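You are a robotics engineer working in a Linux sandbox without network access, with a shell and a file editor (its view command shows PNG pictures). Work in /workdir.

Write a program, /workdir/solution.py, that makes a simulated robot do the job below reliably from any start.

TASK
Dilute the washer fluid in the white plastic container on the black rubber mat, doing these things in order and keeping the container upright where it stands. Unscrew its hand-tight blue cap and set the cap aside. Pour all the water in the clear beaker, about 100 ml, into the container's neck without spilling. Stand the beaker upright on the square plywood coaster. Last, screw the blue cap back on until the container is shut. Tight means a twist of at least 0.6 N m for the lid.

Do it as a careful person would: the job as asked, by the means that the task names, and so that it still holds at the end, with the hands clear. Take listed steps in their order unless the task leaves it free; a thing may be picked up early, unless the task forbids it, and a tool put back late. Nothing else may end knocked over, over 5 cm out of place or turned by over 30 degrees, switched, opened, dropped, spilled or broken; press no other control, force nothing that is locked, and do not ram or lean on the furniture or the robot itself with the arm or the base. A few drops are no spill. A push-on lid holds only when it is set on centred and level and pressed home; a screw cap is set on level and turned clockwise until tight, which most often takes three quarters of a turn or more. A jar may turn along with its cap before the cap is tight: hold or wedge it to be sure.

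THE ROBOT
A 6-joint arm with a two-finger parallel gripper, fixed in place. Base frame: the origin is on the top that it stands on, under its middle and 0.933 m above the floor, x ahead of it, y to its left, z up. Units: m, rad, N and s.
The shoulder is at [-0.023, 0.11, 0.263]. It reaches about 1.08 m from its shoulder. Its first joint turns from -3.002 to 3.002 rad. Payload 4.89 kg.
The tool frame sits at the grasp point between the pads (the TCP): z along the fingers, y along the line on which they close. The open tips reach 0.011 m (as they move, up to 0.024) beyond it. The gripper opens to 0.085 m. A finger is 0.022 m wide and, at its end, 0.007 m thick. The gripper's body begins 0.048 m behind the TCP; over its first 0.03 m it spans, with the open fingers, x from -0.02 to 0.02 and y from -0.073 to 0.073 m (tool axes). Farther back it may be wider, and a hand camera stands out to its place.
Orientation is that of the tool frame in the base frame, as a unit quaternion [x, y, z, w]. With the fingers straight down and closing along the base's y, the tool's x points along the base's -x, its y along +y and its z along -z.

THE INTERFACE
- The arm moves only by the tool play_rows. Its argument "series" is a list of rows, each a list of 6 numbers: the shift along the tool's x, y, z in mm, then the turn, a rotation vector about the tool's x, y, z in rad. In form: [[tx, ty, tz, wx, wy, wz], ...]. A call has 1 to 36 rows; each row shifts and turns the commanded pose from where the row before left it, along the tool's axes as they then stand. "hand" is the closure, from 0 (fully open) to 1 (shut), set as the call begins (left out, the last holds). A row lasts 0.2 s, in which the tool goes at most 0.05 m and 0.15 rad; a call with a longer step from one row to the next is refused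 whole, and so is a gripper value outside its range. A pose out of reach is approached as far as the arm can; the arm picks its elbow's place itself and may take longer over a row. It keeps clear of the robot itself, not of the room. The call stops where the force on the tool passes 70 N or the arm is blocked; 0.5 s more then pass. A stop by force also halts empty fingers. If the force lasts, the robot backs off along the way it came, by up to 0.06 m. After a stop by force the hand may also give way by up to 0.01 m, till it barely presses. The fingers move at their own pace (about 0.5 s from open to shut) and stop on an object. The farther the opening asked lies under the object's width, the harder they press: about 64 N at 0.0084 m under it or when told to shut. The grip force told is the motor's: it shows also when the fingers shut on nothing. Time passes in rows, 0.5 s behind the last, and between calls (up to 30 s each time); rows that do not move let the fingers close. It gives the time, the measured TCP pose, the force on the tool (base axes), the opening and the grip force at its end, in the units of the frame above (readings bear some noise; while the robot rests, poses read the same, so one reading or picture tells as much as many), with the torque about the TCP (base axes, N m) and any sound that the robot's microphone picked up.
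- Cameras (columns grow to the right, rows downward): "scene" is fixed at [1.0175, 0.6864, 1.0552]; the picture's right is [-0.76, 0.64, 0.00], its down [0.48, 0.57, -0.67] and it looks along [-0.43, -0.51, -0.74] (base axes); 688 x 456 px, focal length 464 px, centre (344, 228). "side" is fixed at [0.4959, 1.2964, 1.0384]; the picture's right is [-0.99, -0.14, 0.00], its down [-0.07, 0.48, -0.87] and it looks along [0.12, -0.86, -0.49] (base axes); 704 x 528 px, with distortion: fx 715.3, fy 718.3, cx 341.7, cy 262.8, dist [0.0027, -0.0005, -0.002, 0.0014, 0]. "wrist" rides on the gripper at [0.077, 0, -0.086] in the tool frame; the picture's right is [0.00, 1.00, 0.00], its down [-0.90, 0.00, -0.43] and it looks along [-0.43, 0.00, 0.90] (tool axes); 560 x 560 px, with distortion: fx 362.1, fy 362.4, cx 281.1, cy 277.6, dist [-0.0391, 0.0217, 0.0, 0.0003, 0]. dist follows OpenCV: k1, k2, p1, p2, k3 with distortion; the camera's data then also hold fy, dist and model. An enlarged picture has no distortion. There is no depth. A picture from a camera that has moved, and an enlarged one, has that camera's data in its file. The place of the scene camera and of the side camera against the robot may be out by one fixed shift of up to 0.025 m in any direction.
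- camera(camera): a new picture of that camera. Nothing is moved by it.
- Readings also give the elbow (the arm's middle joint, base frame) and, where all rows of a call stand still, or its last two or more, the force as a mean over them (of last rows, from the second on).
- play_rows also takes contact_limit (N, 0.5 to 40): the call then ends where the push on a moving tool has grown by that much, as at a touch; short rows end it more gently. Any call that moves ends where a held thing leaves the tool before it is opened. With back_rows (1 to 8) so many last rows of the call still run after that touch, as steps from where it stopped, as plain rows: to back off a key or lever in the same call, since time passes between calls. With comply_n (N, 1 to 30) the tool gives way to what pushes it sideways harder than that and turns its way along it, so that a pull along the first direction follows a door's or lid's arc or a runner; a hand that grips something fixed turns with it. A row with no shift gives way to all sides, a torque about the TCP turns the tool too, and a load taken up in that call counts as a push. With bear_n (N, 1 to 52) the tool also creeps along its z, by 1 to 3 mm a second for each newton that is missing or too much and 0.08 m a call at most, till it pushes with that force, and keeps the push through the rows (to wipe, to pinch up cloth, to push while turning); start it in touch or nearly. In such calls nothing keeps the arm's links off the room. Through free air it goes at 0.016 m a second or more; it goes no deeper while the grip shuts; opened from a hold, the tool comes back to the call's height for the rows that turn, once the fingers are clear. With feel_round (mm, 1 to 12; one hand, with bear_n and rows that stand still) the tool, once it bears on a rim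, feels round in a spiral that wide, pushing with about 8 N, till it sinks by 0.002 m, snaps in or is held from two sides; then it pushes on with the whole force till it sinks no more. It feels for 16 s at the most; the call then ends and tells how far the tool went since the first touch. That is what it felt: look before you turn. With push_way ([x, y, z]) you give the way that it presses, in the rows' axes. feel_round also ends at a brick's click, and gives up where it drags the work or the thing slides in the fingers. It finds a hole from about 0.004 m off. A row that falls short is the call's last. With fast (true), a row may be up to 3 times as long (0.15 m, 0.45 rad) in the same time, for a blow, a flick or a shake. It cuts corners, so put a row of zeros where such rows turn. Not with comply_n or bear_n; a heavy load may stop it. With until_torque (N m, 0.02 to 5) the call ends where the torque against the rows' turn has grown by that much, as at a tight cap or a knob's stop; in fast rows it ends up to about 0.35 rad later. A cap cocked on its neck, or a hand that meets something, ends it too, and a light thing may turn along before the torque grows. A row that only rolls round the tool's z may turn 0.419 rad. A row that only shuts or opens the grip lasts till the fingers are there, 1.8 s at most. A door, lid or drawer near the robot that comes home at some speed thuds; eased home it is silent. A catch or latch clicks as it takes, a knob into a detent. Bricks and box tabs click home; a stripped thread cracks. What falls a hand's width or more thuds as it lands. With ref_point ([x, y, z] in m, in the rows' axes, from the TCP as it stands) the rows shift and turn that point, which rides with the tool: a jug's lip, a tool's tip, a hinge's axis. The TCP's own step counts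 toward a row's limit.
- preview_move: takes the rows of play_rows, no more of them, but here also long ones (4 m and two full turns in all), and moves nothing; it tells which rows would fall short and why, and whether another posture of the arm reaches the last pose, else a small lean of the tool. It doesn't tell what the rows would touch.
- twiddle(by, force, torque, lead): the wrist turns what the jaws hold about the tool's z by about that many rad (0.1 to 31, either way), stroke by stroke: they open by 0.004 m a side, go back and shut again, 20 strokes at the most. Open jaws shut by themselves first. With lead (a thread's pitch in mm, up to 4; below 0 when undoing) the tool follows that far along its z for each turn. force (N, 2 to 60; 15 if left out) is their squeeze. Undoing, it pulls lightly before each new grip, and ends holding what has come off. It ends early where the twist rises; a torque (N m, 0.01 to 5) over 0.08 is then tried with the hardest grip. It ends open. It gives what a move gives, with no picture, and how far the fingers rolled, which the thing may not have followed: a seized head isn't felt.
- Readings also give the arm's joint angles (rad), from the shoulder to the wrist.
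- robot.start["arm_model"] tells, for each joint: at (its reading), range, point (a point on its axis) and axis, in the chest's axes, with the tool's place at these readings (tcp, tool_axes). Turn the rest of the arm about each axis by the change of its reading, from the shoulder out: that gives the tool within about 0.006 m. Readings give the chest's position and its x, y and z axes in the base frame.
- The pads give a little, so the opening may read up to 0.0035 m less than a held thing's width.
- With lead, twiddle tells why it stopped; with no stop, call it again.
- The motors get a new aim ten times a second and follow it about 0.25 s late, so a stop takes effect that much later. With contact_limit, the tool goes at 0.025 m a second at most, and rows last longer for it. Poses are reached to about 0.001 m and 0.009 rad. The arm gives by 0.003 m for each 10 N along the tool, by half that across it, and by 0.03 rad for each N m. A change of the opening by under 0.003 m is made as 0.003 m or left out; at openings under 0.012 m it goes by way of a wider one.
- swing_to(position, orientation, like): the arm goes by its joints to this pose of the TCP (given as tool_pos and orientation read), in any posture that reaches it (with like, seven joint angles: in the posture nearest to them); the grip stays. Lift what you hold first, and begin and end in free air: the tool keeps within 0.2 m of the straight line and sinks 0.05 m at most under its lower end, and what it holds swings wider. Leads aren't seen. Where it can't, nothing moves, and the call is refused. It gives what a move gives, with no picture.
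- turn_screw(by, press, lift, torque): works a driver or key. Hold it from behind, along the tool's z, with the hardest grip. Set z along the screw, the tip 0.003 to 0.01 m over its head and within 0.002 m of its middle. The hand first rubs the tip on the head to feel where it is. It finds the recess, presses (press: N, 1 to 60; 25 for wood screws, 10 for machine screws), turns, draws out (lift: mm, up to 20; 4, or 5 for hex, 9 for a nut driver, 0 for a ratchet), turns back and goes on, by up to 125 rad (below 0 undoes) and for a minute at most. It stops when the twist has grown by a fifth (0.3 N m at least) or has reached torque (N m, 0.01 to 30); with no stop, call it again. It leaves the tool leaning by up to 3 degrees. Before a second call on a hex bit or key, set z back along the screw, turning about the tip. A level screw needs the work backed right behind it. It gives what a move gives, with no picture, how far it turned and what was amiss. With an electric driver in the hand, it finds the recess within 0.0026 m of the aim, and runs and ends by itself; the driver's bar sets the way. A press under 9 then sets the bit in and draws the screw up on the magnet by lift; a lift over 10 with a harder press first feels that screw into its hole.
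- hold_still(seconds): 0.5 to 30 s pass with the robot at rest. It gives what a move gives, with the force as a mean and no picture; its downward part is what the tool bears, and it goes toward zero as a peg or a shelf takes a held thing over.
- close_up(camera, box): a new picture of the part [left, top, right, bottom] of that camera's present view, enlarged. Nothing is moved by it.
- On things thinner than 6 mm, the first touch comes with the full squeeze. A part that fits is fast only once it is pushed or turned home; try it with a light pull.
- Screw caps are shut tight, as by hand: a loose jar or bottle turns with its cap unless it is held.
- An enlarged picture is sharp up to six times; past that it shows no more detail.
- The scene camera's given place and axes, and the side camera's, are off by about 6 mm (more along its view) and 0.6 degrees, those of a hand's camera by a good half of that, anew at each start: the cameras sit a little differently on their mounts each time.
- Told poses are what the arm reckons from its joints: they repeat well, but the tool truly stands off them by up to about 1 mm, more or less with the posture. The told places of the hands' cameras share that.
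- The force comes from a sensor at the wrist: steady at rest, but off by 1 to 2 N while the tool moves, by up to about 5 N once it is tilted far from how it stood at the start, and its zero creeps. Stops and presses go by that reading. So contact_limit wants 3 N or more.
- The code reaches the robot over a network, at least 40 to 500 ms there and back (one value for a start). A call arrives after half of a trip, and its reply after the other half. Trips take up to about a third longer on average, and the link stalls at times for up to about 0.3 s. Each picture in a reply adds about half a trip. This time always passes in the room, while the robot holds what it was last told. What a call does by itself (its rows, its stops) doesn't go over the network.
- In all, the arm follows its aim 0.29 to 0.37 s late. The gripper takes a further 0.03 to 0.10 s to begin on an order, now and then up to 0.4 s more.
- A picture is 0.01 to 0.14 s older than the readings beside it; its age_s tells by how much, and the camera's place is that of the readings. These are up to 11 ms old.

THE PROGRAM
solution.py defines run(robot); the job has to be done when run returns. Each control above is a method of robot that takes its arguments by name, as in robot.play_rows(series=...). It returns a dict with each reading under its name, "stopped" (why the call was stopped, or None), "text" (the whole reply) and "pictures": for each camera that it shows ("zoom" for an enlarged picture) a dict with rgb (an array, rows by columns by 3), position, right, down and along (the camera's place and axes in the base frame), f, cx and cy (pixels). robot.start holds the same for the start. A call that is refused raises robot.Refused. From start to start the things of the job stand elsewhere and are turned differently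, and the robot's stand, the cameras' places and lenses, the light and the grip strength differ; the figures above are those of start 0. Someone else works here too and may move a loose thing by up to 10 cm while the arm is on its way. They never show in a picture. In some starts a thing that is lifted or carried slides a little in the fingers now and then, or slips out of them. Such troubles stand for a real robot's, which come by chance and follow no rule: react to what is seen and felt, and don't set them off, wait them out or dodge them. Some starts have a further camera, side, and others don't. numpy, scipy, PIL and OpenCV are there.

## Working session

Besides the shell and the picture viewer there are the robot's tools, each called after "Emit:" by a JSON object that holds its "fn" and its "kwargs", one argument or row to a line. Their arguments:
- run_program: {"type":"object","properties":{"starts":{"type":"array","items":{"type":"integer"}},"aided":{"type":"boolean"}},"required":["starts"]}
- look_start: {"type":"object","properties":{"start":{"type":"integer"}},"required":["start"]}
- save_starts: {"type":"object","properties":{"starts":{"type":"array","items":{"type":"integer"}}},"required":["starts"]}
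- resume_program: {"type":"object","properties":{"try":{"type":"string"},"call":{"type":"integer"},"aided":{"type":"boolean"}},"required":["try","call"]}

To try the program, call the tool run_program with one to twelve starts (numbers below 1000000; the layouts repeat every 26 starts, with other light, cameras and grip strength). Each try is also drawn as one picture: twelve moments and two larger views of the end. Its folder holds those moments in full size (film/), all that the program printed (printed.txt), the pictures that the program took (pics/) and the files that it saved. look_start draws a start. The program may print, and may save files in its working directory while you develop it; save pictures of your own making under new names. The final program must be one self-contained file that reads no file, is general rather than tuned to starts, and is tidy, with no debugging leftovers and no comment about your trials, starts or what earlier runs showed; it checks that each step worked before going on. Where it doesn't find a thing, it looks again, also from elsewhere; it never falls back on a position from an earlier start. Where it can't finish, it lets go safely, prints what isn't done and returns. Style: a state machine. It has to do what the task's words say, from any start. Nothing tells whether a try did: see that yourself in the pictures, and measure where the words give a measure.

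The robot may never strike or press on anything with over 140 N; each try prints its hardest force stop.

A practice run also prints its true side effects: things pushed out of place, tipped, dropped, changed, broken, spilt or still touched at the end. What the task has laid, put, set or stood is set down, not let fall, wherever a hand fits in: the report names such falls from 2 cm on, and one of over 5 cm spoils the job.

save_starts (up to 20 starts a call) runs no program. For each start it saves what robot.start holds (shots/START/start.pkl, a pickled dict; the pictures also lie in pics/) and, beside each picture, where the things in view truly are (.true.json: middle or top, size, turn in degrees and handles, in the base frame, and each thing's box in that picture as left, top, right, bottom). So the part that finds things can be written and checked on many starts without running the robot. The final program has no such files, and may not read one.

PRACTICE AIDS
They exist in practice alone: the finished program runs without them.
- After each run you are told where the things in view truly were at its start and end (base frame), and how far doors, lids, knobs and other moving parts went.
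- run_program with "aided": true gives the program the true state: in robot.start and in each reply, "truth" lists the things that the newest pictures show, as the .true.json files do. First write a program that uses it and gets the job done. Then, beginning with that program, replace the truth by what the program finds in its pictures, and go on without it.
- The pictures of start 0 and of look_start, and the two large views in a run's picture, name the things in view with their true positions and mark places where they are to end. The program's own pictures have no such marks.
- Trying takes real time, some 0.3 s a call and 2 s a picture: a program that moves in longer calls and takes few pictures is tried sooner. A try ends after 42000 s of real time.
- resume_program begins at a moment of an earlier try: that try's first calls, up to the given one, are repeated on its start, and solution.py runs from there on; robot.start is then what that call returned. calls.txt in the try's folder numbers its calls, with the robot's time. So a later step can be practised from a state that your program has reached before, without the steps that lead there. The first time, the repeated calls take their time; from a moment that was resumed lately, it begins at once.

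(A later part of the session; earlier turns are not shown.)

```bash
cd /workdir/dev; cat p0_head.py p1_model.py p2_plan.py
```

```text
"""Dilute the washer fluid: uncap the container, pour the beaker's water in, stand the beaker
on the coaster and screw the cap back on.

The file runs from the bottom layer up: geometry, a model of the arm and the room, planning,
vision, motion, and last the state machine that does the job. Units are m, rad, N and s, and
places are in the base frame unless a comment says otherwise.
"""
import itertools
from collections import Counter
from collections.abc import Callable
from contextlib import suppress
from dataclasses import dataclass, replace
from enum import Enum, auto
from functools import partial

import cv2
import numpy as np
from scipy import optimize
from scipy.sparse.csgraph import dijkstra
from scipy.spatial.transform import Rotation

# Sizes of the things of the job.
MAT_TOP, MAT_LENGTH, MAT_WIDTH = 0.016, 0.93, 0.5
JUG_RADIUS, SHOULDER_APEX, SHOULDER_SLOPE = 0.102, 0.296, 0.55
NECK_RADIUS, NECK_TOP = 0.0215, 0.299
CAP_RADIUS, CAP_HEIGHT, CAP_TOP = 0.024, 0.022, 0.303
BEAKER_RADIUS, BEAKER_HEIGHT, SPOUT_RADIUS = 0.035, 0.095, 0.0395
COASTER_SIDE, COASTER_TOP = 0.09, 0.024
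CAP_WIDTH, BEAKER_WIDTH = 2 * CAP_RADIUS, 2 * BEAKER_RADIUS
FULL_OPENING, CAP_OPENING, FINGER_WIDTH = 0.085, 0.066, 0.022

UP = np.array([0.0, 0.0, 1.0])


# ------------------------------------------------------------------------------------ geometry

def unit(v):
    return v / np.maximum(np.linalg.norm(v, axis=-1, keepdims=True), 1e-12)


def dot(a, b):
    return np.sum(a * b, axis=-1)


def wrap(angle):
    return (angle + np.pi) % (2 * np.pi) - np.pi


def heading(angle):
    """Level unit vector(s) at this angle from the base's x."""
    angle = np.asarray(angle, float)
    return np.stack([np.cos(angle), np.sin(angle), np.zeros_like(angle)], axis=-1)


def at_height(place, z):
    return np.array([place[0], place[1], z])


def apart(a, b):
    """Level distance."""
    return np.linalg.norm((a - b)[..., :2], axis=-1)


def settled(known, seen, tolerance):
    """The known place, unless the one just seen shows that the thing has been moved."""
    return known if apart(known, seen) < tolerance else seen


def frame(position=(0.0, 0.0, 0.0), turn=(0.0, 0.0, 0.0)):
    """4 x 4 pose(s) from position(s) and rotation vector(s)."""
    position, turn = np.broadcast_arrays(np.asarray(position, float), np.asarray(turn, float))
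    pose = np.zeros(position.shape[:-1] + (4, 4))
    rotations = Rotation.from_rotvec(np.array(turn).reshape(-1, 3)).as_matrix()
    pose[..., :3, :3] = rotations.reshape(position.shape[:-1] + (3, 3))
    pose[..., :3, 3] = position
    pose[..., 3, 3] = 1.0
    return pose


def about(axis, angle):
    return np.asarray(angle, float)[..., None] * np.eye(3)[axis]


def tool_pose(position, azimuth, pitch, roll=0.0):
    """Fingers along the azimuth, pitched down; the camera is on top (or ahead) at roll 0."""
    return (frame(position, about(2, azimuth)) @ frame(turn=about(1, np.pi / 2 + np.asarray(pitch)))
            @ frame(turn=about(2, np.pi + np.asarray(roll))))


def shifted(pose, shift):
    return frame(shift) @ pose


def carry_points(pose, points):
    """Points given in the frame(s) of pose, expressed in the parent frame."""
    return points @ np.swapaxes(pose[..., :3, :3], -1, -2) + pose[..., None, :3, 3]


def difference(a, b):
    """Shift and rotation vector that lead from pose a to pose b, in a's axes."""
    step = np.linalg.inv(a) @ b
    return step[:3, 3], Rotation.from_matrix(step[:3, :3]).as_rotvec()


def straight(a, b, step=0.01, turn_step=0.05):
    """Poses on the straight way from a (left out) to b."""
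    shift, turn = difference(a, b)
    count = int(max(np.linalg.norm(shift) / step, np.linalg.norm(turn) / turn_step)) + 1
    share = np.arange(1, count + 1)[:, None] / count
    return a @ frame(share * shift, share * turn)


def circle(radius, z, count):
    return radius * heading(np.arange(count) * 2 * np.pi / count) + z * UP


def segment_distance(points, a, b):
    span = b - a
    share = np.clip(dot(points - a, span) / dot(span, span), 0.0, 1.0)
    return np.linalg.norm(points - a - share[..., None] * span, axis=-1)


# ------------------------------------------------------------------------ the arm and the room

def finger_tip(opening):
    """How far the fingers reach beyond the TCP at this opening."""
    return 0.011 + 0.26 * (FULL_OPENING - opening)


def hand_balls(opening):
    """Balls (x, y, z, radius; tool frame) that cover the hand at this opening."""
    half, tip = opening / 2, finger_tip(opening)
    balls = [(0, 0, -0.088, 0.036), (0, 0, -0.12, 0.04), (-0.042, 0, -0.105, 0.03),
             (0.083, 0, -0.1, 0.023), (0.055, 0, -0.118, 0.012)]
    for side in (1, -1):
        balls += [(x, side * (half + 0.004), tip - back, 0.005)
                  for x in (-0.007, 0.007) for back in (0.004, 0.016, 0.028)]
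        balls += [(x, side * (half + out), tip - 0.047, 0.011) for x in (-0.007, 0.007) for out in (0.008, 0.022)]
        balls += [(0, side * (half / 2 + 0.039), -0.058, 0.016), (0, side * 0.055, -0.085, 0.018),
                  (0, side * 0.028, -0.07, 0.021)]
    return np.array(balls)


def cap_rims(margin=0.0):
    """Points on the cap's upper and lower edge, from the middle of its top."""
    return np.vstack([circle(CAP_RADIUS + margin, z, 48) for z in (margin, -CAP_HEIGHT - margin)])


def cap_balls(pose):
    """Balls that fill a cap whose top has this pose."""
    points = carry_points(pose, circle(CAP_RADIUS - CAP_HEIGHT / 2, -CAP_HEIGHT / 2, 8))
    return np.column_stack([points, np.full(len(points), CAP_HEIGHT / 2 + 0.002)])


def beaker_balls(pose):
    """Small balls on the wall of a beaker whose foot has this pose."""
    rings = [circle(BEAKER_RADIUS, z, 16) for z in np.linspace(0.0, BEAKER_HEIGHT, 6)]
    points = carry_points(pose, np.vstack(rings))
    return np.column_stack([points, np.full(len(points), 0.001)])


class Arm:
    """Kinematics of the six-joint arm, with the sizes that the robot tells.

    Joint vectors hold the six joints that move. The elbow stays up and the wrist is never flipped.
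    """
    MOVING = [0, 1, 3, 4, 5, 6]

    def __init__(self, start):
        model = start["arm_model"]
        point, axis = np.array(model["point"]), np.array(model["axis"])
        self.shoulder = point[0] + np.array(start["chest position"])
        self.upper = np.linalg.norm(np.cross(point[3] - point[1], axis[1]))
        self.fore = np.linalg.norm(np.cross(point[4] - point[3], axis[1]))
        self.upper_side, self.fore_side, self.hand_side = (point[[1, 4, 5]] - point[0]) @ axis[1]
        self.wrist_link = (point[5] - point[6]) @ axis[5]
        self.hand_length = (np.array(model["tcp"]) - point[5]) @ axis[6]
        self.low, self.high = np.array(model["range"])[self.MOVING].T + [[0.02], [-0.02]]
        # Keep the elbow from swinging out behind, from locking straight and from folding up.
        self.low[1], self.low[2], self.high[2] = -0.7, 0.1, 2.7

    def bearing(self, place):
        return np.arctan2(place[1] - self.shoulder[1], place[0] - self.shoulder[0])

    def joints(self, poses):
        """Joint angles for the poses; NaN where the arm cannot or should not go."""
        x, z = poses[..., :3, 0], poses[..., :3, 2]
        centre = poses[..., :3, 3] - self.hand_length * z - self.shoulder
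        with np.errstate(invalid="ignore"):
            base = (np.arctan2(centre[..., 1], centre[..., 0])
                    - np.arcsin(self.hand_side / np.hypot(centre[..., 0], centre[..., 1])))
            out, side = heading(base), heading(base + np.pi / 2)
            link = unit(np.cross(z, side))
            reach = centre - self.wrist_link * link
            ahead, above = dot(reach, out), reach[..., 2]
            elbow = np.arccos((ahead ** 2 + above ** 2 - self.upper ** 2 - self.fore ** 2)
                              / (2 * self.upper * self.fore))
            lift = np.arctan2(ahead, above) - np.arctan2(self.fore * np.sin(elbow),
                                                         self.upper + self.fore * np.cos(elbow))
            middle = (self.low[3] + self.high[3]) / 2
            bend = wrap(lift + elbow + np.pi / 2 - np.arctan2(dot(link, out), link[..., 2]) - middle) + middle
            q = np.stack([base, lift, elbow, bend, np.arccos(dot(z, side)),
                          np.arctan2(-dot(x, np.cross(z, link)), -dot(x, link))], axis=-1)
        return np.where(self.slack(q)[..., None] > 0, q, np.nan)

    def slack(self, q):
        """How far the arm is from a joint's limit, from its full reach and from a flat wrist, as a length."""
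        to_limits = np.minimum(np.minimum(q - self.low, self.high - q).min(axis=-1), np.sin(q[..., 4]) - 0.2)
        return np.minimum(0.15 * to_limits, 2 * (self.upper + self.fore) * (1 - np.cos(q[..., 2] / 2)))

    def chain(self, q):
        """Tool pose(s), and the links as (one end, other end, radius)."""
        out, side = heading(q[..., 0]), heading(q[..., 0] + np.pi / 2)

        def leaning(angle):
            return np.sin(angle)[..., None] * out + np.cos(angle)[..., None] * UP

        elbow = self.shoulder + self.upper * leaning(q[..., 1])
        reach = elbow + self.fore * leaning(q[..., 1] + q[..., 2])
        link = leaning(q[..., 1] + q[..., 2] - q[..., 3] + np.pi / 2)
        knuckle = reach + self.hand_side * side
        centre = knuckle + self.wrist_link * link
        z = np.cos(q[..., 4:5]) * side + np.sin(q[..., 4:5]) * np.cross(side, link)
        x = -np.cos(q[..., 5:6]) * link - np.sin(q[..., 5:6]) * np.cross(z, link)
        pose = np.zeros(q.shape[:-1] + (4, 4))
        pose[..., :3, :] = np.stack([x, np.cross(z, x), z, centre + self.hand_length * z], axis=-1)
        pose[..., 3, 3] = 1.0
        links = [(self.shoulder + self.upper_side * side, elbow + self.upper_side * side, 0.058),
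                 (elbow + (self.upper_side + 0.02) * side, elbow, 0.064),
                 (elbow + self.fore_side * side, reach + self.fore_side * side, 0.046),
                 (reach - 0.015 * side, knuckle, 0.044),
                 (knuckle - 0.025 * link, centre, 0.044),
                 (centre - 0.025 * z, centre + 0.095 * z, 0.043)]
        return pose, links

    def gap(self, q, room, balls):
        """Least distance of the arm and the hand's balls from the room, the arm itself and its limits."""
        gaps, slack = np.full(q.shape[:-1], -1.0), self.slack(q)
        valid = slack > 0
        if not valid.any():
            return gaps
        pose, links = self.chain(q[valid])
        points, radii = [], []
        for (a, b, radius), count in zip(links, (6, 3, 10, 4, 4, 4)):
            points.append(a[:, None] + np.linspace(0, 1, count)[:, None] * (b - a)[:, None])
            radii.append(np.full(count, radius))
        points.append(carry_points(pose, balls[:, :3]))
        radii.append(balls[:, 3])
        least = (room.distance(np.hstack(points)) - np.hstack(radii)).min(axis=1)
        column = (at_height(self.shoulder, 0.0), self.shoulder + 0.02 * UP, 0.085)
        post = (np.array([-0.1, -0.17, 0.0]), np.array([-0.1, -0.17, 1.5]), 0.035)
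        for (a, b, radius), first in ((column, 3), (post, 0), (links[0], 3), (links[2], 6)):
            spacing = segment_distance(np.hstack(points[first:]), a[..., None, :], b[..., None, :])
            least = np.minimum(least, (spacing - np.hstack(radii[first:])).min(axis=1) - radius - 0.015)
        gaps[valid] = np.minimum(least, slack[valid])
        return gaps


@dataclass(frozen=True)
class Mat:
    """The rubber mat; `back` is the bearing from its middle to the wall behind it."""
    middle: np.ndarray
    back: float

    def local(self, points):
        """Distances from the middle toward the wall, and along it."""
        offset = points[..., :2] - self.middle[:2]
        return offset @ heading(self.back)[:2], offset @ heading(self.back + np.pi / 2)[:2]

    def inset(self, points):
        across, along = self.local(points)
        return np.minimum(MAT_WIDTH / 2 - np.abs(across), MAT_LENGTH / 2 - np.abs(along))

    def grid(self, step, beyond):
        """Places all over the mat, and this far beyond its three open edges."""
        across = np.arange(-MAT_WIDTH / 2 - beyond, MAT_WIDTH / 2 + min(beyond, 0.0), step)
        along = np.arange(-MAT_LENGTH / 2 - beyond, MAT_LENGTH / 2 + beyond, step)
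        return carry_points(frame(self.middle, about(2, self.back)), floor_grid(across, along, 0.0).reshape(-1, 3))


@dataclass(frozen=True)
class Room:
    """What the arm has to keep clear of. `stands` lists (place, radius, top) of lower things."""
    mat: Mat
    jug: np.ndarray
    stands: tuple = ()
    wall_doubt: float = 0.0
    floor: float = MAT_TOP

    @property
    def without_jug(self):
        return replace(self, jug=np.full(3, 9.0))

    def without(self, place):
        return replace(self, stands=tuple(stand for stand in self.stands if apart(stand[0], place) > 0))

    def jug_distance(self, points):
        radius, z = np.hypot(points[..., 0] - self.jug[0], points[..., 1] - self.jug[1]), points[..., 2]
        shoulder = (z - SHOULDER_APEX + SHOULDER_SLOPE * radius) / np.hypot(1, SHOULDER_SLOPE)
        neck = np.hypot(np.maximum(radius - NECK_RADIUS, 0), np.maximum(z - NECK_TOP, 0))
        return np.minimum(np.maximum(radius - JUG_RADIUS, shoulder), neck)

    def hides(self, points, eye):
        """Whether the container stands between each of these low points and the eye."""
        reach = np.clip((CAP_TOP - points[:, 2:]) / np.maximum(eye[2] - points[:, 2:], 0.01), 0.0, 1.0)
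        on_the_way = points + np.linspace(0.0, 1.0, 16)[:, None, None] * reach * (eye - points)
        return (self.jug_distance(on_the_way).min(axis=0) < 0.003) & (points[:, 2] < SHOULDER_APEX - 0.05)

    def distance(self, points):
        x, y, z = np.moveaxis(points, -1, 0)
        across, _ = self.mat.local(points)
        wall = MAT_WIDTH / 2 - across - self.wall_doubt
        aisle = np.maximum(across + MAT_WIDTH / 2 + 0.12, z - 0.14)
        plate = np.maximum(np.maximum(np.abs(x) - 0.15, np.abs(y + 0.045) - 0.18), z - 0.11)
        least = np.minimum.reduce([z - self.floor, wall, aisle, plate, self.jug_distance(points)])
        for place, radius, top in self.stands:
            least = np.minimum(least, np.maximum(np.hypot(x - place[0], y - place[1]) - radius, z - top))
        return least


# ------------------------------------------------------------------------------------ planning

TRAVEL_GAP = 0.022                          # kept from everything on free ways
WORK_GAP = 0.012                            # kept while reaching for or setting down a thing
LEAST_GAP = 0.003                           # has to do there if nothing else can be had
POUR_GAP = 0.007                            # kept between the container and the beaker or hand
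BACK_OFF = 0.075                            # length of the straight way in to the beaker and out again
LIFT = 0.05
LIP_SHORT = 0.007                           # the lip stays this far short of the neck's middle
HIGHEST_FALL = 0.03                         # of the water, from the lip to the neck
SPARES = (0.014, 0.003, -0.004)             # room to spare in a pour: as wished, at least, and after a slide
TILTS = np.radians(np.arange(0, 106, 3))
FLOWING = TILTS > np.radians(56)
STROKE_STEP = 0.1
JOINT_WEIGHTS = np.array([1.0, 1.0, 0.7, 0.4, 0.4, 0.15])


def roadmap(arm, room, balls, ends, samples, joints, span, weights):
    """Joint path between two end nodes, by way of sample nodes where need be; or None.

    joints(nodes) gives the joint angles at nodes, and span(a, b) the step from one node to another.
    """
    def distance(a, b):
        return np.linalg.norm(span(a, b) * weights, axis=-1)

    def between(a, b):
        way = np.linspace(a, a + span(a, b), int(distance(a, b) / 0.01) + 2)
        # Near an end that is itself cramped, less room has to do.
        need = np.minimum(TRAVEL_GAP, (end_gaps - 0.002 + 0.08 * distance(way[:, None], ends)).min(axis=1))
        path = joints(way)
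        smooth = np.abs(np.diff(path, axis=0)).max() < 0.3
        return path if smooth and np.all(arm.gap(path, room, balls) >= need) else None

    end_gaps = arm.gap(joints(ends), room, balls)
    if end_gaps[0] < -0.05 or end_gaps[1] < 0:
        return None
    direct = between(*ends)
    if direct is not None:
        return direct
    around = np.random.default_rng(0).normal(0.0, 0.08, (2, 300, len(weights))) / weights + ends[:, None]
    nodes = np.vstack([ends] + [some[arm.gap(joints(some), room, balls) > TRAVEL_GAP + 0.01][:count]
                                for some, count in zip([samples, *around], (100, 15, 15))])
    cost, known = distance(nodes[:, None], nodes[None]) + 0.15, {}
    for _ in range(400):
        before = dijkstra(cost, indices=0, return_predecessors=True)[1]
        if before[1] < 0:
            break
        order = [1]
        while order[0] != 0:
            order.insert(0, before[order[0]])
        for edge in zip(order, order[1:]):
            if edge not in known:
                known[edge] = between(nodes[edge[0]], nodes[edge[1]])
            if known[edge] is None:
                cost[edge] = 0.0
                break
        else:
            return np.vstack([known[edge] for edge in zip(order, order[1:])])
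    return None


def joint_distance(a, b):
    return np.linalg.norm((a - b) * JOINT_WEIGHTS, axis=-1)


def free_route(arm, room, balls, start, goal):
    """Joint path between two tool poses, or None."""
    ends, rng = arm.joints(np.array([start, goal])), np.random.default_rng(0)
    samples = (ends[0] + rng.random((1500, 1)) * (ends[1] - ends[0])
               + rng.random((1500, 1)) * rng.normal(0.0, [0.45, 0.5, 0.5, 0.75, 0.6, 0.6], (1500, 6)))
    return roadmap(arm, room, balls, ends, samples, lambda q: q, lambda a, b: b - a, JOINT_WEIGHTS)


@dataclass(frozen=True)
class Hold:
    """How the beaker sits in the hand, which takes it from the side with the camera underneath.

    `beaker` is the pose of its foot in the tool frame, x pointing away from the wrist, and
    `spout` is the bearing of the spout on it.
    """
    beaker: np.ndarray
    spout: float = 0.0

    @classmethod
    def pitched(cls, pitch):
        depth = min(0.045, (0.045 - BEAKER_RADIUS * np.cos(pitch)) / np.sin(pitch))
        tool = tool_pose((BEAKER_HEIGHT - depth) * UP, 0.0, pitch, np.pi) @ frame([0, 0, -0.003])
        return cls(np.linalg.inv(tool))

    @property
    def balls(self):
        return np.vstack([hand_balls(BEAKER_WIDTH), beaker_balls(self.beaker)])

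    def upright(self, foot, yaw):
        """Tool pose(s) that put the beaker upright on this spot."""
        return frame(foot, about(2, yaw)) @ np.linalg.inv(self.beaker)


def carry_route(arm, room, hold, start, goal):
    """Joint path between two tool poses on which the beaker stays upright, or None."""
    def node(pose):
        """The bearing, distance and height of the beaker's foot, and its turn against that bearing."""
        foot = pose @ hold.beaker
        place, bearing = foot[:3, 3], arm.bearing(foot[:3, 3])
        return [bearing, apart(place, arm.shoulder), place[2], np.arctan2(foot[1, 0], foot[0, 0]) - bearing]

    def joints(nodes):
        feet = at_height(arm.shoulder, 0.0) + nodes[:, 1:2] * heading(nodes[:, 0]) + nodes[:, 2:3] * UP
        return arm.joints(hold.upright(feet, nodes[:, 0] + nodes[:, 3]))

    def span(a, b):
        return np.concatenate([(b - a)[..., :3], wrap(b - a)[..., 3:]], axis=-1)

    ends = np.array([node(start), node(goal)])
    low, high = np.minimum(*ends)[:3] - [0.4, 0.2, 0.0], np.maximum(*ends)[:3] + [0.4, 0.1, 0.15]
    samples = np.random.default_rng(0).uniform([*low, -np.pi], [*high, np.pi], (1500, 4))
    return roadmap(arm, room, hold.balls, ends, samples, joints, span, [0.8, 1.0, 1.0, 0.25])


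def path_gap(arm, room, balls, poses):
    """Least gap along each of the paths (last axis of the poses); -1 for one the arm can't follow."""
    q = arm.joints(poses)
    smooth = np.abs(np.diff(q, axis=-2)).max(axis=(-1, -2)) < 0.5
    gaps = np.full(smooth.shape, -1.0)
    gaps[smooth] = arm.gap(q[smooth], room, balls).min(axis=-1)
    return gaps


def standing_yaws(arm, room, hold, foot):
    """(gap, yaw) of the ways to take or leave the beaker on this spot, the roomiest first."""
    yaws = arm.bearing(foot) + np.radians(np.arange(-180, 180, 7.5))
    there = hold.upright(foot, yaws)[:, None]
    way_in = there @ frame(about(2, np.linspace(-BACK_OFF, 0.0, 3)))
    way_up = frame(about(2, np.linspace(0.0, LIFT, 2))) @ there
    gaps = path_gap(arm, room, hand_balls(FULL_OPENING), np.concatenate([way_in, way_up], axis=1))
    return sorted(((gap, yaw) for gap, yaw in zip(gaps, yaws) if gap >= LEAST_GAP), reverse=True)


class Pour:
    """Tilting the held beaker about one point of its rim, `side` being that point's bearing on it."""

    def __init__(self, room, hold, side):
        self.room, self.hold, self.side = room, hold, side
        lip = (SPOUT_RADIUS if side == hold.spout else BEAKER_RADIUS) * heading(side) + BEAKER_HEIGHT * UP
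        self.from_lip = np.linalg.inv(hold.beaker @ frame(lip, about(2, side)))
        self.neck = at_height(room.jug, NECK_TOP)
        # At each tilt the lip comes as low as the container's shoulder and neck allow.
        balls, rises = hold.balls, np.arange(0.01, 0.13, 0.002)
        points = carry_points(self.poses(0.0, TILTS, 0.0), balls[:, :3])
        gaps = (room.jug_distance(points + rises[:, None, None, None] * UP) - balls[:, 3]).min(axis=-1)
        needed = POUR_GAP + np.where(FLOWING, 0.0, 0.015 * (1 - TILTS / TILTS[FLOWING][0]))
        lowest = np.where(gaps < needed, rises[:, None] + 0.002, rises[0]).max(axis=0)
        self.rises = np.maximum.accumulate(lowest[::-1])[::-1]
        self.fall = self.rises[FLOWING].mean()

    def poses(self, azimuth, tilts, rises=None):
        rises = np.interp(tilts, TILTS, self.rises) if rises is None else rises
        lips = np.asarray(rises)[..., None] * UP - [LIP_SHORT, 0.0, 0.0]
        return frame(self.neck, about(2, azimuth)) @ frame(lips, about(1, tilts)) @ self.from_lip

    def gaps(self, arm, azimuths):
        """Room that the arm has in pouring toward each azimuth. The rises keep the hand off the container."""
        poses = self.poses(azimuths[:, None], TILTS[[*range(0, len(TILTS), 3), -1]])
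        return np.minimum(path_gap(arm, self.room, np.array([[0.0, 0.0, -0.12, 0.04]]), poses),
                          path_gap(arm, self.room.without_jug, self.hold.balls, poses))


def pouring_sides(spout):
    """(cost, side): the water leaves by the spout, or else by plain rim well away from it."""
    sides = [(abs(spout) / 2, spout)] if abs(spout) < np.radians(70) else []
    return sorted(sides + [(1.0 + abs(side) / 2, side) for side in np.radians(np.arange(-75, 76, 15))
                           if abs(wrap(side - spout)) > np.radians(55)])


def plan_pour(arm, room, hold, side, start, spare):
    """(pour, azimuth, route to its first pose) for pouring over this side with room to spare, or None."""
    pour, azimuths = Pour(room, hold, side), np.radians(np.arange(0, 360, 10))
    if pour.fall > HIGHEST_FALL - spare:
        return None
    gaps, firsts = pour.gaps(arm, azimuths), pour.poses(azimuths, 0.0)
    merit = np.minimum(gaps, 0.05) - 0.01 * joint_distance(arm.joints(firsts), arm.joints(start))
    for index in sorted(np.flatnonzero(gaps >= WORK_GAP + spare), key=lambda k: -merit[k])[:4]:
        route = carry_route(arm, room, hold, start, firsts[index])
        if route is not None:
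            return pour, azimuths[index], route
    return None


def beaker_grasps(arm, room, foot, spout, coaster, pouring):
    """Yield (hold, yaw) for taking the beaker so that the rest of its way is open, the best first."""
    def cramped(gap):
        return 50 * max(0.035 - gap, 0.0) + 5 * (gap < WORK_GAP)

    def leads_on(hold, yaw, side=None, spare=None):
        start = hold.upright(foot + LIFT * UP, yaw)
        if pouring:
            return plan_pour(arm, room, hold, side, start, spare) is not None
        return any(carry_route(arm, room, hold, start, hold.upright(coaster + LIFT * UP, end_yaw)) is not None
                   for _, end_yaw in standing_yaws(arm, room, hold, coaster)[:2])

    options = []                            # (cost, kind, grasp); grasps of one kind stand or fall together
    for pitch in np.radians([30, 40, 50, 60, 70, 80]):
        hold = Hold.pitched(pitch)
        coaster_gap = max([gap for gap, _ in standing_yaws(arm, room, hold, coaster)], default=-0.05)
        for gap, yaw in standing_yaws(arm, room, hold, foot):
            taken = replace(hold, spout=wrap(spout - yaw))
            by_finger = np.radians(70) < abs(taken.spout) < np.radians(125)
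            cost = abs(pitch - np.radians(45)) + cramped(gap) + cramped(coaster_gap) + 2 * by_finger
            if pouring:
                for (extra, side), spare in itertools.product(pouring_sides(taken.spout), SPARES[:2]):
                    kind = (pitch, round(side / np.radians(15)), side == taken.spout, spare)
                    options.append((cost + extra - 100 * spare, kind, (taken, yaw, side, spare)))
            else:
                options.append((cost, (pitch, round(yaw / np.radians(45))), (taken, yaw)))
    hopeless = set()
    for _, kind, grasp in sorted(options, key=lambda option: option[0]):
        if kind not in hopeless and leads_on(*grasp):
            yield grasp[:2]
        else:
            hopeless.add(kind)


def turning_range(arm, room, top):
    """Tool poses, straight down and in clockwise order, for the longest free stroke on the cap."""
    poses = tool_pose(top, arm.bearing(top), np.pi / 2, np.arange(-31, 63) * STROKE_STEP)
    q = arm.joints(poses)
    gaps = arm.gap(q, room.without_jug, hand_balls(CAP_OPENING))
    gaps[1:][np.abs(np.diff(q[:, 5])) > 1.0] = -1.0
    for need, length in itertools.product((WORK_GAP + 0.005, LEAST_GAP), range(32, 9, -2)):
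        least = np.lib.stride_tricks.sliding_window_view(gaps, length).min(axis=1)
        if least.max() >= need:
            return poses[least.argmax():least.argmax() + length]
    return None


def viewpoints(arm, room, balls, mount, poses, target, slope, now):
    """Of these tool poses, those with a free sight of the target, the best first.

    The best look down at about this slope, have room around them and lie near the pose `now`.
    """
    poses = poses.reshape(-1, 4, 4)
    lines, q = (poses @ mount)[:, :3, 3] - target, arm.joints(poses)
    cost = 4 * np.abs(np.arcsin(unit(lines)[:, 2]) - slope) + joint_distance(q, arm.joints(now))
    on_the_way = target + np.linspace(0.0, 1.0, 16)[:, None, None] * lines
    hidden = (room.jug_distance(on_the_way).min(axis=0) < 0.04) & (target[2] < SHOULDER_APEX - 0.05)
    order = np.argsort(cost + 2 * hidden)[:min(600, np.isfinite(cost).sum())]
    gaps = arm.gap(q[order], room, balls)
    cost = (cost + 2 * hidden)[order] + 20 * np.maximum(0.05 - gaps, 0.0)
    return poses[order[[k for k in np.argsort(cost) if gaps[k] > TRAVEL_GAP]]]
```

```bash
cd /workdir/dev; cat p3_view.py p4_find.py p4_glass.py p5_motion.py
```

```text
# -------------------------------------------------------------------------------------- vision

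def hand_hulls(opening):
    """Corners (tool frame) of convex pieces that cover what the wrist camera sees of the hand."""
    half, tip = opening / 2, finger_tip(opening)

    def box(depth, ys, zs):
        return list(itertools.product((-depth, depth), ys, zs))

    hulls = [box(0.03, (-0.036, 0.036), (-0.07, -0.061))]
    for side in (1, -1):
        hulls.append(box(0.011, (side * half, side * (half + 0.008)), (tip - 0.038, tip)))
        hulls.append(box(0.018, (side * (half + 0.003), side * (half + 0.03)), (tip - 0.052, tip - 0.04))
                     + box(0.02, (side * 0.025, side * 0.075), (-0.064,)))
    return [np.array(hull) for hull in hulls]


class View:
    """One picture with its camera.

    For the wrist camera, `tool` is the tool's pose and `hulls` are the convex pieces (corners in
    the tool frame) that hide the room: the hand and what it holds.
    """

    def __init__(self, picture, tool=None, hulls=()):
        self.rgb = np.ascontiguousarray(picture["rgb"][..., :3])
        self.told = np.eye(4)
        self.told[:3] = np.column_stack([picture[k] for k in ("right", "down", "along", "position")])
        self.told[:3, :3] = Rotation.from_matrix(self.told[:3, :3]).as_matrix()
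        self.pose = self.told
        self.focal = np.array([picture["f"], picture.get("fy", picture["f"])])
        self.centre = np.array([picture["cx"], picture["cy"]]) - 0.5
        self.dist = np.array(picture.get("dist", np.zeros(5)), float)
        self.tool, self.hulls = tool, hulls
        self.cache = {}

    def correct(self, error):
        """Apply the error of the camera's mount: a shift and a turn in its own axes."""
        self.pose = self.told @ frame(error[:3], error[3:])
        self.cache.pop("usable", None)
        return self

    @property
    def position(self):
        return self.pose[:3, 3]

    def project(self, points):
        """Pixels of the points; far outside the picture for those behind or beside the camera."""
        local = (points - self.position) @ self.pose[:3, :3]
        depth = np.maximum(local[..., 2], 1e-3)
        x, y = np.clip(local[..., 0] / depth, -3, 3), np.clip(local[..., 1] / depth, -3, 3)
        k1, k2, p1, p2, _ = self.dist
        r2 = np.minimum(x * x + y * y, 1.5)
        scale = 1 + r2 * (k1 + k2 * r2)
        bent = np.stack([x * scale + 2 * p1 * x * y + p2 * (r2 + 2 * x * x),
                         y * scale + p1 * (r2 + 2 * y * y) + 2 * p2 * x * y], axis=-1)
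        return np.where(local[..., 2:] > 1e-3, bent * self.focal + self.centre, -1e4)

    def rays(self, pixels):
        """Unit vectors, in the camera's axes, along which these pixels look."""
        flat = ((np.asarray(pixels, float) - self.centre) / self.focal).reshape(-1, 1, 2)
        flat = cv2.undistortPoints(flat, np.eye(3), self.dist)[:, 0]
        return unit(np.column_stack([flat, np.ones(len(flat))]))

    def clear_rays(self):
        """Rays through the parts of the picture that lie farthest from the hand and the border."""
        space = cv2.distanceTransform(self.usable.astype(np.uint8), cv2.DIST_L2, 3)[::20, ::20]
        rows, columns = np.nonzero(space > 0.85 * space.max())
        return self.rays(20 * np.column_stack([columns, rows]))[::len(rows) // 8 + 1]

    def on_plane(self, pixel, z):
        """The point at height z that this pixel shows, and whether it lies before the camera."""
        ray = self.pose[:3, :3] @ self.rays(pixel)[0]
        reach = (z - self.position[2]) / ray[2]
        return self.position + reach * ray, reach > 0

    def scale_at(self, point):
        """Pixels per metre at the point."""
        return self.focal[0] / max((point - self.position) @ self.pose[:3, 2], 0.02)

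    def cached(self, key, make):
        if key not in self.cache:
            self.cache[key] = make()
        return self.cache[key]

    @property
    def usable(self):
        """1 where the picture shows the room, 0 on the hand and at the border."""
        def make():
            mask = np.zeros(self.rgb.shape[:2], np.uint8)
            mask[2:-2, 2:-2] = 1
            for hull in self.hulls:
                corners = self.project(carry_points(self.tool, hull)).astype(np.int32)
                cv2.fillConvexPoly(mask, cv2.convexHull(corners), 0)
            return cv2.erode(mask, np.ones((7, 7), np.uint8)).astype(np.float32)
        return self.cached("usable", make)

    @property
    def kinds(self):
        """Three layers that tell how much each pixel looks dark, wooden and pale."""
        def make():
            smooth = cv2.GaussianBlur(self.rgb.astype(np.float32), (0, 0), 1.0)
            level = smooth.max(axis=2)
            warmth = (smooth[..., 0] - smooth[..., 2]) / (level + 10)
            wooden = np.clip((warmth - 0.2) / 0.1, 0, 1) * np.clip((level - 50) / 30, 0, 1)
            bright = np.clip((level - 85) / 30, 0, 1)
            return np.dstack([(1 - wooden) * (1 - bright), wooden, (1 - wooden) * bright])
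        return self.cached("kinds", make) * self.usable[..., None]

    @property
    def blueness(self):
        """Above 0 where the picture is as blue as the cap."""
        def make():
            red, green, blue = np.moveaxis(cv2.GaussianBlur(self.rgb.astype(np.float32), (0, 0), 0.8), -1, 0)
            return np.minimum((blue - red) / (blue + 20) - 0.3, (blue - green) / (blue + 20) - 0.17)
        return self.cached("blueness", make)


def sample(image, pixels):
    """The image's values at the pixels, 0 outside it."""
    flat = pixels.reshape(-1, 2).astype(np.float32)
    padded = np.vstack([flat, np.zeros((-len(flat) % 1024, 2), np.float32)]).reshape(-1, 1024, 2)
    values = cv2.remap(image, padded, None, cv2.INTER_LINEAR)
    return values.reshape((-1,) + image.shape[2:])[:len(flat)].reshape(pixels.shape[:-1] + image.shape[2:])


def floor_grid(xs, ys, z):
    x, y = np.meshgrid(xs, ys, indexing="ij")
    return np.stack([x, y, np.full_like(x, z)], axis=-1)


def mat_pattern(step):
    """Points round the mat's edge (x toward the wall) and their weights for dark, wooden, pale."""
    reach_x, reach_y = round((MAT_WIDTH / 2 + 0.08) / step), round((MAT_LENGTH / 2 + 0.08) / step)
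    points = floor_grid(np.arange(-reach_x, reach_x + 1) * step, np.arange(-reach_y, reach_y + 1) * step, MAT_TOP)
    inset = Mat(np.zeros(3), 0.0).inset(points)
    weights = np.zeros(points.shape, np.float32)
    weights[inset > 0] = (0.2, -0.5, 0.0)
    weights[(inset > 0) & (inset < 0.08)] = (1.0, -1.0, -0.3)
    weights[inset < 0] = (-1.0, 1.0, -0.3)
    weights[points[..., 0] > MAT_WIDTH / 2] = (-0.5, 0.5, 0.0)
    weights[points[..., 0] > MAT_WIDTH / 2 + 0.025] = (-1.0, -1.0, 1.0)
    return points, weights


def find_mat(views, guess=None):
    """The dark rectangle with wood on three sides and the wall behind it, or None."""
    layers = [view.kinds for view in views]

    def seen(points):
        return sum(sample(layer, view.project(points)) for view, layer in zip(views, layers))

    if guess is None:
        step, best = 0.02, -np.inf
        span = np.arange(-80, 81) * step
        plan, weights = seen(floor_grid(span, span, MAT_TOP)), mat_pattern(step)[1]
        for back in np.radians(np.arange(0, 360, 3)):
            grid = carry_points(frame(turn=about(2, back)), floor_grid(span, span, 0.0))
            turned = sample(plan, grid[..., 1::-1] / step + 80)
            score = sum(cv2.filter2D(turned[..., k], -1, weights[..., k]) for k in range(3))
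            score[np.linalg.norm(grid, axis=-1) > 1.3] = -np.inf
            if score.max() > best:
                best, guess = score.max(), Mat(grid.reshape(-1, 3)[score.argmax()], back)

    points, weights = mat_pattern(0.008)

    def placed(x):
        return seen(carry_points(frame([x[0], x[1], 0.0], about(2, x[2])), points))

    start = np.array([guess.middle[0], guess.middle[1], guess.back])
    fit = optimize.minimize(lambda x: -np.sum(placed(x) * weights), start, method="Nelder-Mead", options={
        "initial_simplex": start + np.vstack([np.zeros(3), np.diag([0.02, 0.02, 0.04])]), "xatol": 5e-4, "fatol": 1})
    kinds = placed(fit.x)
    agreement = -fit.fun / max(np.sum(kinds.sum(axis=-1) * weights.max(axis=-1)), 1.0)
    front, back = (kinds[side * points[..., 0] > MAT_WIDTH / 2 + 0.025].sum() for side in (-1, 1))
    if agreement < 0.5 or max(front, back) < 100:
        return None
    return Mat(at_height(fit.x, MAT_TOP), fit.x[2])


def blue_spots(view, z):
    """Places at height z of the blue patches that have about the size and shape of the cap."""
    count, _, stats, middles = cv2.connectedComponentsWithStats(
        ((view.blueness > 0) & (view.usable > 0)).astype(np.uint8))
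    spots = []
    for (_, _, width, height, area), middle in zip(stats[1:count], middles[1:count]):
        place, ahead = view.on_plane(middle, z)
        size = area / (np.pi * (CAP_RADIUS * view.scale_at(place)) ** 2)
        compact = area > 0.55 * width * height and max(width, height) < 2.2 * min(width, height)
        if ahead and compact and 0.45 < size < 2.0:
            spots.append(place)
    return spots


def climb(score, starts, steps):
    """The best parameters near any of the starts, by a pattern search, and their score."""
    moves = np.array(list(itertools.product(*[(0, -step, step) if step else (0,) for step in steps])))
    for scale in (1, 1, 1, 0.5, 0.5, 0.25, 0.25):
        tries = starts[:, None] + scale * moves
        scores = score(tries.reshape(-1, len(steps))).reshape(len(starts), -1)
        starts = tries[np.arange(len(starts)), scores.argmax(axis=1)]
    return starts[scores.max(axis=1).argmax()], scores.max()


def leaders(score, grid, count):
    return grid[np.argsort(-score(grid))[:count]]


def standing(x, z):
    """Upright poses at height z from rows of (x, y, yaw)."""
    return frame(np.column_stack([x[:, :2], np.full(len(x), z)]), about(2, x[:, 2]))


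def eyes(view, poses):
    """The camera's place in the frame of each pose."""
    return np.einsum("nij,ni->nj", poses[:, :3, :3], view.position - poses[:, :3, 3])[:, None]


def evidence(views, room, poses, middle, match, chance):
    """For each pose, how far the views that show it match it better than by chance, summed."""
    total, middles = np.zeros(len(poses)), poses[:, :3, 3] + middle * UP
    for view in views:
        shown = np.flatnonzero(np.all(np.abs(view.project(middles) - view.centre) < 1.1 * view.centre, axis=1))
        shown = shown[~room.hides(middles[shown], view.position)]
        if len(shown):
            total[shown] += np.maximum(match(view, poses[shown]) - chance, 0.0)
    return total


@dataclass(frozen=True)
class Solid:
    """A flat-topped thing that is known by its outline; its frame sits in the middle of its top.

    `shade` makes the layer, from red, green and blue, in which it is brighter than its ground.
    """
    edge: np.ndarray
    normals: np.ndarray
    height: float
    shade: Callable
    yaws: tuple = (0.0,)
    far_weight: float = 1.0

    def match(self, view, poses, blur):
        """How clearly the picture shows the outline at each pose, from 0 to 1; blur is in m."""
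        scale = view.scale_at(np.median(poses[:, :3, 3], axis=0))
        pixels = max(round(2 * blur * scale) / 2, 1.0)
        layer = view.cached((self.shade, pixels), lambda: cv2.GaussianBlur(
            self.shade(*np.moveaxis(view.rgb.astype(np.float32), -1, 0)), (0, 0), 0.8 * pixels))
        near = dot(eyes(view, poses) - self.edge, self.normals) > 0
        edge = self.edge - self.height * near[..., None] * UP
        inside, outside = (view.project(carry_points(poses, edge + out * self.normals * pixels / scale))
                           for out in (-1.3, 1.3))
        weights = np.where(near, 1.0, self.far_weight)
        shown = weights * sample(view.usable, inside) * sample(view.usable, outside)
        fall = np.tanh(sample(layer, inside) - sample(layer, outside))
        return dot(shown, fall) / np.maximum(shown.sum(axis=1), 0.7 * weights.sum(axis=1))

    def find(self, views, room, z, ground=lambda places: 0.0, beyond=0.0):
        """Pose of the thing's top, which is z above the ground, on the mat or so far beyond it; or None."""
        def tops(x):
            return standing(x, ground(x) + z)

        def score(blur):
            return lambda x: evidence(views, room, tops(x), 0.0, partial(self.match, blur=blur), 0.2)

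        grid = np.array([(x, y, yaw) for x, y, _ in room.mat.grid(0.007, beyond) for yaw in self.yaws])
        turn = self.yaws[-1] / 10
        rough, _ = climb(score(0.002), leaders(score(0.004), grid, 20), [0.002, 0.002, turn])
        fine, best = climb(score(0.0006), rough[None], [0.0006, 0.0006, turn / 3])
        global DBG; DBG=best+0.2
        return tops(fine[None])[0] if best > 0.28 else None


def rounded_square(side, rounding):
    """Points on the edge of a square with rounded corners, and the normals there."""
    rays = circle(1.0, 0.0, 40)
    square = side / 2 * rays / np.abs(rays).max(axis=1, keepdims=True)
    core = np.clip(square, rounding - side / 2, side / 2 - rounding)
    return core + rounding * unit(square - core), unit(square - core)


ROUND = circle(1.0, 0.0, 32)
CAP = Solid((CAP_RADIUS - 0.0003) * ROUND - 0.001 * UP, ROUND, CAP_HEIGHT - 0.001,
            lambda red, green, blue: 5 * (blue - np.maximum(red, 0.8 * green)) / (blue + 50))
NECK = Solid(0.0204 * ROUND - 0.0125 * UP, ROUND, 0.0,
             lambda red, green, blue: -3 * np.log(red + green + blue + 30), far_weight=0.3)
COASTER = Solid(*rounded_square(COASTER_SIDE, 0.012), 0.0,
                lambda red, green, blue: 3 * np.log(np.maximum(red - 0.8 * blue, 0) + 10),
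                yaws=tuple(np.radians(np.arange(0, 90, 15))))


def cap_slide(view, held):
    """How far the cap has slid along the pads (tool frame) from its pose `held`, or None."""
    def score(blur):
        return lambda x: CAP.match(view, view.tool @ frame(x) @ held, blur) - np.abs(x) @ [35, 0, 8]

    grid = np.mgrid[-0.012:0.0121:0.002, 0:1, -0.014:0.0141:0.002].reshape(3, -1).T
    rough, _ = climb(score(0.001), leaders(score(0.002), grid, 5), [0.001, 0.0, 0.001])
    fine, best = climb(score(0.0004), rough[None], [0.0004, 0.0, 0.0004])
    global DBG; DBG=best
    return fine if best > 0.2 else None


def fit_mount(views, top):
    """The error of the wrist camera's mount and the place of the cap's top, from views of the cap.

    Gives None if too few of the views show the cap, or if they disagree.
    """
    sightings = []
    for view in views:
        def score(blur):
            return lambda x: CAP.match(view, frame(x), blur)

        grid = top + np.mgrid[-0.024:0.0241:0.004, -0.024:0.0241:0.004, 0:1].reshape(3, -1).T
        along = view.pose[:3, :3]
        rough, _ = climb(score(0.0015), leaders(score(0.003), grid, 3), [0.002, 0.002, 0.003])
        shift, best = climb(lambda x: score(0.0005)(rough + x @ along.T), np.zeros((1, 3)), [0.0005, 0.0005, 0.002])
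        place = rough + along @ shift - CAP_HEIGHT / 4 * UP
        if best > 0.5 and sample(view.usable, view.project(place + 1.2 * CAP_RADIUS * ROUND)).mean() > 0.8:
            sightings.append((view.told, (place - view.position) @ along))

    def misfits(x):
        rows = []
        for told, seen in sightings:
            camera = told @ frame(x[:3], x[3:6])
            expected = (np.array([x[6], x[7], CAP_TOP - CAP_HEIGHT / 4]) - camera[:3, 3]) @ camera[:3, :3]
            distance = np.linalg.norm(expected)
            rows += [*(unit(seen) * distance - expected) / (0.0004 + 0.001 * distance),
                     (np.linalg.norm(seen) - distance) / (0.06 * distance)]
        return np.array(rows)

    if len(sightings) < 4:
        return None
    fit = optimize.least_squares(lambda x: np.concatenate([misfits(x), x[:3] / 0.004, x[3:6] / 0.006]),
                                 np.append(np.zeros(6), top[:2]), loss="soft_l1", x_scale=0.001)
    global DBG; DBG=len(sightings),np.abs(misfits(fit.x)).max(),np.abs(misfits(fit.x)).mean()
    return (fit.x[:6], at_height(fit.x[6:], CAP_TOP)) if np.abs(misfits(fit.x)).mean() < 1.5 else None


def line_layers(view, blur):
    """Layers that tell, by direction, how clearly an edge and a thin dark line run through each pixel."""
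    def make():
        level = np.log(view.rgb.astype(np.float32) + 10)
        dy, dx = np.gradient(cv2.GaussianBlur(level, (0, 0), 0.9), axis=(0, 1))
        xx, xy, yy = (cv2.GaussianBlur(dot(a, b), (0, 0), 0.8) for a, b in ((dx, dx), (dx, dy), (dy, dy)))
        edge = np.dstack([xx - yy, 2 * xy]) / (xx + yy + 4 * np.percentile(xx + yy, 30) + 1e-6)[..., None]
        grey = cv2.GaussianBlur(level.mean(axis=2), (0, 0), 1.2)
        xx, xy, yy = (cv2.Sobel(grey, -1, 2 - k, k) for k in range(3))
        line = np.dstack([xx - yy, 2 * xy, xx + yy])
        size = np.linalg.norm(line, axis=2, keepdims=True)
        line /= size + 3 * np.percentile(size, 30) + 1e-6
        return np.dstack([edge, line[..., :2] * np.clip(2 * line[..., 2:], 0, 1)]) * view.usable[..., None]
    return view.cached(("lines", blur), lambda: cv2.GaussianBlur(view.cached("lines", make), (0, 0), blur))


def along_curves(view, curves, blur):
    """For each piece of these polylines, how well an edge and a dark line of the picture follow it."""
    pixels = view.project(curves)
    x, y = np.moveaxis(unit(np.diff(pixels, axis=-2)), -1, 0)
    values = sample(line_layers(view, blur), (pixels[..., 1:, :] + pixels[..., :-1, :]) / 2)
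    return values[..., ::2] * (y * y - x * x)[..., None] - values[..., 1::2] * (2 * x * y)[..., None]


def beaker_lines(view, poses, blur, spout=None, pieces=32):
    """How well the picture follows the foot, the sides and the rim of a beaker at each pose.

    The rim is given by quarters, the two near ones first, as an edge and as a dark line.
    """
    radius, rounding = BEAKER_RADIUS - 0.001, 0.0047
    eye = eyes(view, poses)
    facing = np.arctan2(eye[..., 1], eye[..., 0])
    half = np.arccos(radius / np.maximum(np.linalg.norm(eye[..., :2], axis=-1), radius))
    outward = heading(facing + half * np.linspace(-1, 1, 15))
    core = (radius - rounding) * outward + rounding * UP
    sight = eye - core
    foot = core + rounding * unit(np.abs(sight[..., 2:]) * outward
                                  - np.maximum(dot(sight, outward) - rounding, 0)[..., None] * UP)
    left, right = (foot[:, [end]] + np.linspace(0.1, 1, 10)[:, None] * (0.085 * UP - 0.0013 * outward[:, [end]])
                   for end in (0, -1))
    body = along_curves(view, carry_points(poses, np.hstack([left[:, ::-1], foot, right])), blur)[..., 0]
    share = np.linspace(0, 2, pieces // 2 + 1)
    bearings = facing + np.hstack([half * (share - 1), half + (np.pi - half) * share[1:]])
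    on_spout = 0.0 if spout is None else np.clip(1 - np.abs(wrap(bearings - spout))[..., None] / 0.53, 0, 1)
    rim = (radius + 0.0003 + 0.0038 * on_spout ** 1.8) * heading(bearings) + BEAKER_HEIGHT * UP
    quarters = along_curves(view, carry_points(poses, rim), blur).reshape(len(poses), 4, -1, 2).mean(axis=2)
    return body[:, 10:-10].mean(axis=1), (body[:, :10] + body[:, -10:]).mean(axis=1) / 2, quarters


def find_beaker(views, room, ground):
    """Pose of the foot of the standing beaker, x toward the spout; or None."""
    def feet(x):
        return standing(x, ground(x))

    def score(blur, **shape):
        def match(view, poses):
            foot, sides, rim = beaker_lines(view, poses, blur, **shape)
            weaker_half = np.sort(rim[..., 0], axis=1)[:, :2].mean(axis=1)
            return 0.15 * foot + 0.15 * sides + 0.5 * rim[..., 1].mean(axis=1) + 0.2 * weaker_half
        return lambda x: evidence(views, room, feet(x), BEAKER_HEIGHT / 2, match, 0.2)

    grid = room.mat.grid(0.004, 0.06) * [1, 1, 0]
    place, best = climb(score(1.3), leaders(score(1.6), grid, 40), [0.0015, 0.0015, 0.0])
    turns = place + about(2, np.radians(np.arange(0, 360, 10)))
    fine, _ = climb(score(0.8, spout=0.0, pieces=96), turns, [0.0004, 0.0004, 0.05])
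    global DBG; DBG=best+0.2
    return feet(fine[None])[0] if best > 0.13 else None


def beaker_in_hand(view, hold):
    """The hold as the picture shows it, or None. The beaker can slide along the pads and pivot on them."""
    def poses(x):
        """Rows of x: shift of the foot, and how far the rim is shifted ahead."""
        return hold.beaker @ frame(x[:, :3], about(1, (x[:, 3] - x[:, 0]) / BEAKER_HEIGHT))

    def score(blur):
        def match(x):
            beakers = view.tool @ poses(x)
            foot, sides, rim = beaker_lines(view, beakers, blur, hold.spout)
            near, far = rim.sum(axis=2).reshape(-1, 2, 2).mean(axis=2).T
            # The far half of the rim counts only as far as it stands apart from the near half.
            opening = np.clip((eyes(view, beakers)[:, 0, 2] - BEAKER_HEIGHT) / 0.01, 0, 1)
            slide = np.sqrt(((x[:, 3] - x[:, 0]) / 0.02) ** 2 + (x[:, 3] / 0.015) ** 2 + (x[:, 2] / 0.04) ** 2 + 0.05)
            return (foot + 1.7 * sides + near + opening * far) / 4.7 - 0.15 * slide
        return match

    grid = np.mgrid[-0.03:0.0301:0.003, 0:1, -0.044:0.0081:0.0013, -0.016:0.0161:0.004].reshape(4, -1).T
    rough, _ = climb(score(2.0), leaders(score(2.5), grid, 30), [0.0015, 0.0, 0.0007, 0.002])
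    fine, best = climb(score(1.4), rough[None], [0.001, 0.0005, 0.0005, 0.001])
    global DBG; DBG=best,fine
    return replace(hold, beaker=poses(fine[None])[0]) if best > 0.3 else None


# -------------------------------------------------------------------------------------- motion

class Trouble(Exception):
    """A step did not work out."""


class NoWay(Trouble):
    """The arm can't get where it is wanted; nothing has moved."""


class Driver:
    """Moves the arm through poses, and keeps the latest readings."""
    MOST_ROWS = 36

    def __init__(self, robot):
        self.robot = robot
        self.arm = Arm(robot.start)
        self.reading = robot.start
        self.aim = self.pose
        self.zero_force, self.zero_torque = np.zeros(3), np.zeros(3)
        self.knocks = 0                     # calls that the robot stopped at its force limit

    @property
    def pose(self):
        return frame(self.reading["tool_pos"], Rotation.from_quat(self.reading["orientation"]).as_rotvec())

    @property
    def joints(self):
        return np.array(self.reading["joint angles"])[Arm.MOVING]

    @property
    def width(self):
        return self.reading["width"]

    @property
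    def force(self):
        return np.array(self.reading.get("mean force", self.reading["ft_force"])) - self.zero_force

    @property
    def torque(self):
        return np.array(self.reading["wrist_torque"]) - self.zero_torque

    def grips(self, width):
        return abs(self.width - width) < 0.005

    def tare(self):
        """Count the force and the torque from what they are now, at rest."""
        self.rest(0.5)
        self.zero_force, self.zero_torque = self.zero_force + self.force, self.zero_torque + self.torque

    def steps(self, rows, **options):
        """Play rows (m and rad) from wherever the tool is; later moves start from where they end."""
        series = np.array(rows, float) * [1000, 1000, 1000, 1, 1, 1]
        self.reading = self.robot.play_rows(series=series.tolist(), **options)
        self.aim = self.pose
        self.knocks += "passed its limit" in (self.reading["stopped"] or "")

    def nudge(self, distance):
        """A small step along the fingers."""
        self.steps([[0, 0, distance, 0, 0, 0]] + [[0] * 6] * 3)

    def roll(self, angle, pace=0.2, **options):
        count = int(abs(angle) / pace) + 1
        self.steps([[0, 0, 0, 0, 0, angle / count]] * count, **options)

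    def twist(self, angle, pace, **options):
        """Turn what is gripped about the fingers' axis, first giving way to any push from the side.

        Gives the angle that the tool really turned.
        """
        before, count = self.pose, int(abs(angle) / pace) + 1
        give = np.clip(0.0002 * (self.force @ before[:3, :3])[:2], -0.0015, 0.0015)
        self.steps([[*give, 0, 0, 0, 0]] + [[0] * 6] * 3 + [[0, 0, 0, 0, 0, angle / count]] * count, **options)
        return difference(before, self.pose)[1][2]

    def play(self, poses, **options):
        """One call through these poses. False if it was stopped or fell short."""
        self.steps([np.concatenate(difference(a, b)) for a, b in zip([self.aim, *poses[:-1]], poses)], **options)
        shift, turn = difference(poses[-1], self.pose)
        arrived = not self.reading["stopped"] and np.linalg.norm(shift) < 0.008 and np.linalg.norm(turn) < 0.06
        # Rows add to the commanded pose, which is not told: let its estimate follow the readings.
        if arrived:
            self.aim = poses[-1] @ frame(0.25 * shift, 0.25 * turn)
        return arrived

    def follow(self, poses, speed=0.035, turning=0.1, **options):
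        """Go along closely spaced poses, easing in and out; the speeds are per row."""
        poses = np.concatenate([self.aim[None], poses])
        steps = [difference(a, b) for a, b in zip(poses, poses[1:])]
        effort = np.cumsum([0.0] + [max(np.linalg.norm(shift) / speed, np.linalg.norm(turn) / turning, 1e-6)
                                    for shift, turn in steps])
        calls = int(effort[-1] / (self.MOST_ROWS - 4)) + 1
        for part in range(calls):
            count = int(effort[-1] / calls) + 4
            pace = np.minimum(np.minimum(np.arange(count) + 1, count - np.arange(count)), 4)
            marks = np.interp((part + np.cumsum(pace) / pace.sum()) * effort[-1] / calls, effort, np.arange(len(poses)))
            rows = []
            for mark in marks:
                index = min(int(mark), len(steps) - 1)
                rows.append(poses[index] @ frame(*((mark - index) * np.array(steps[index]))))
            if not self.play(rows, **options):
                return False
        return True

    def move(self, poses, **options):
        if not self.follow(poses, **options):
            raise Trouble(f"the arm did not arrive ({self.reading['stopped'] or 'it fell short'})")

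    def line(self, pose, **options):
        self.move(straight(self.aim, pose), **options)

    def route(self, path, **options):
        self.move(self.arm.chain(path)[0], **options)

    def grip(self, opening):
        self.reading = self.robot.play_rows(series=[[0.0] * 6], hand=float(1 - opening / FULL_OPENING))

    def rest(self, seconds):
        self.reading = self.robot.hold_still(seconds=seconds)
```

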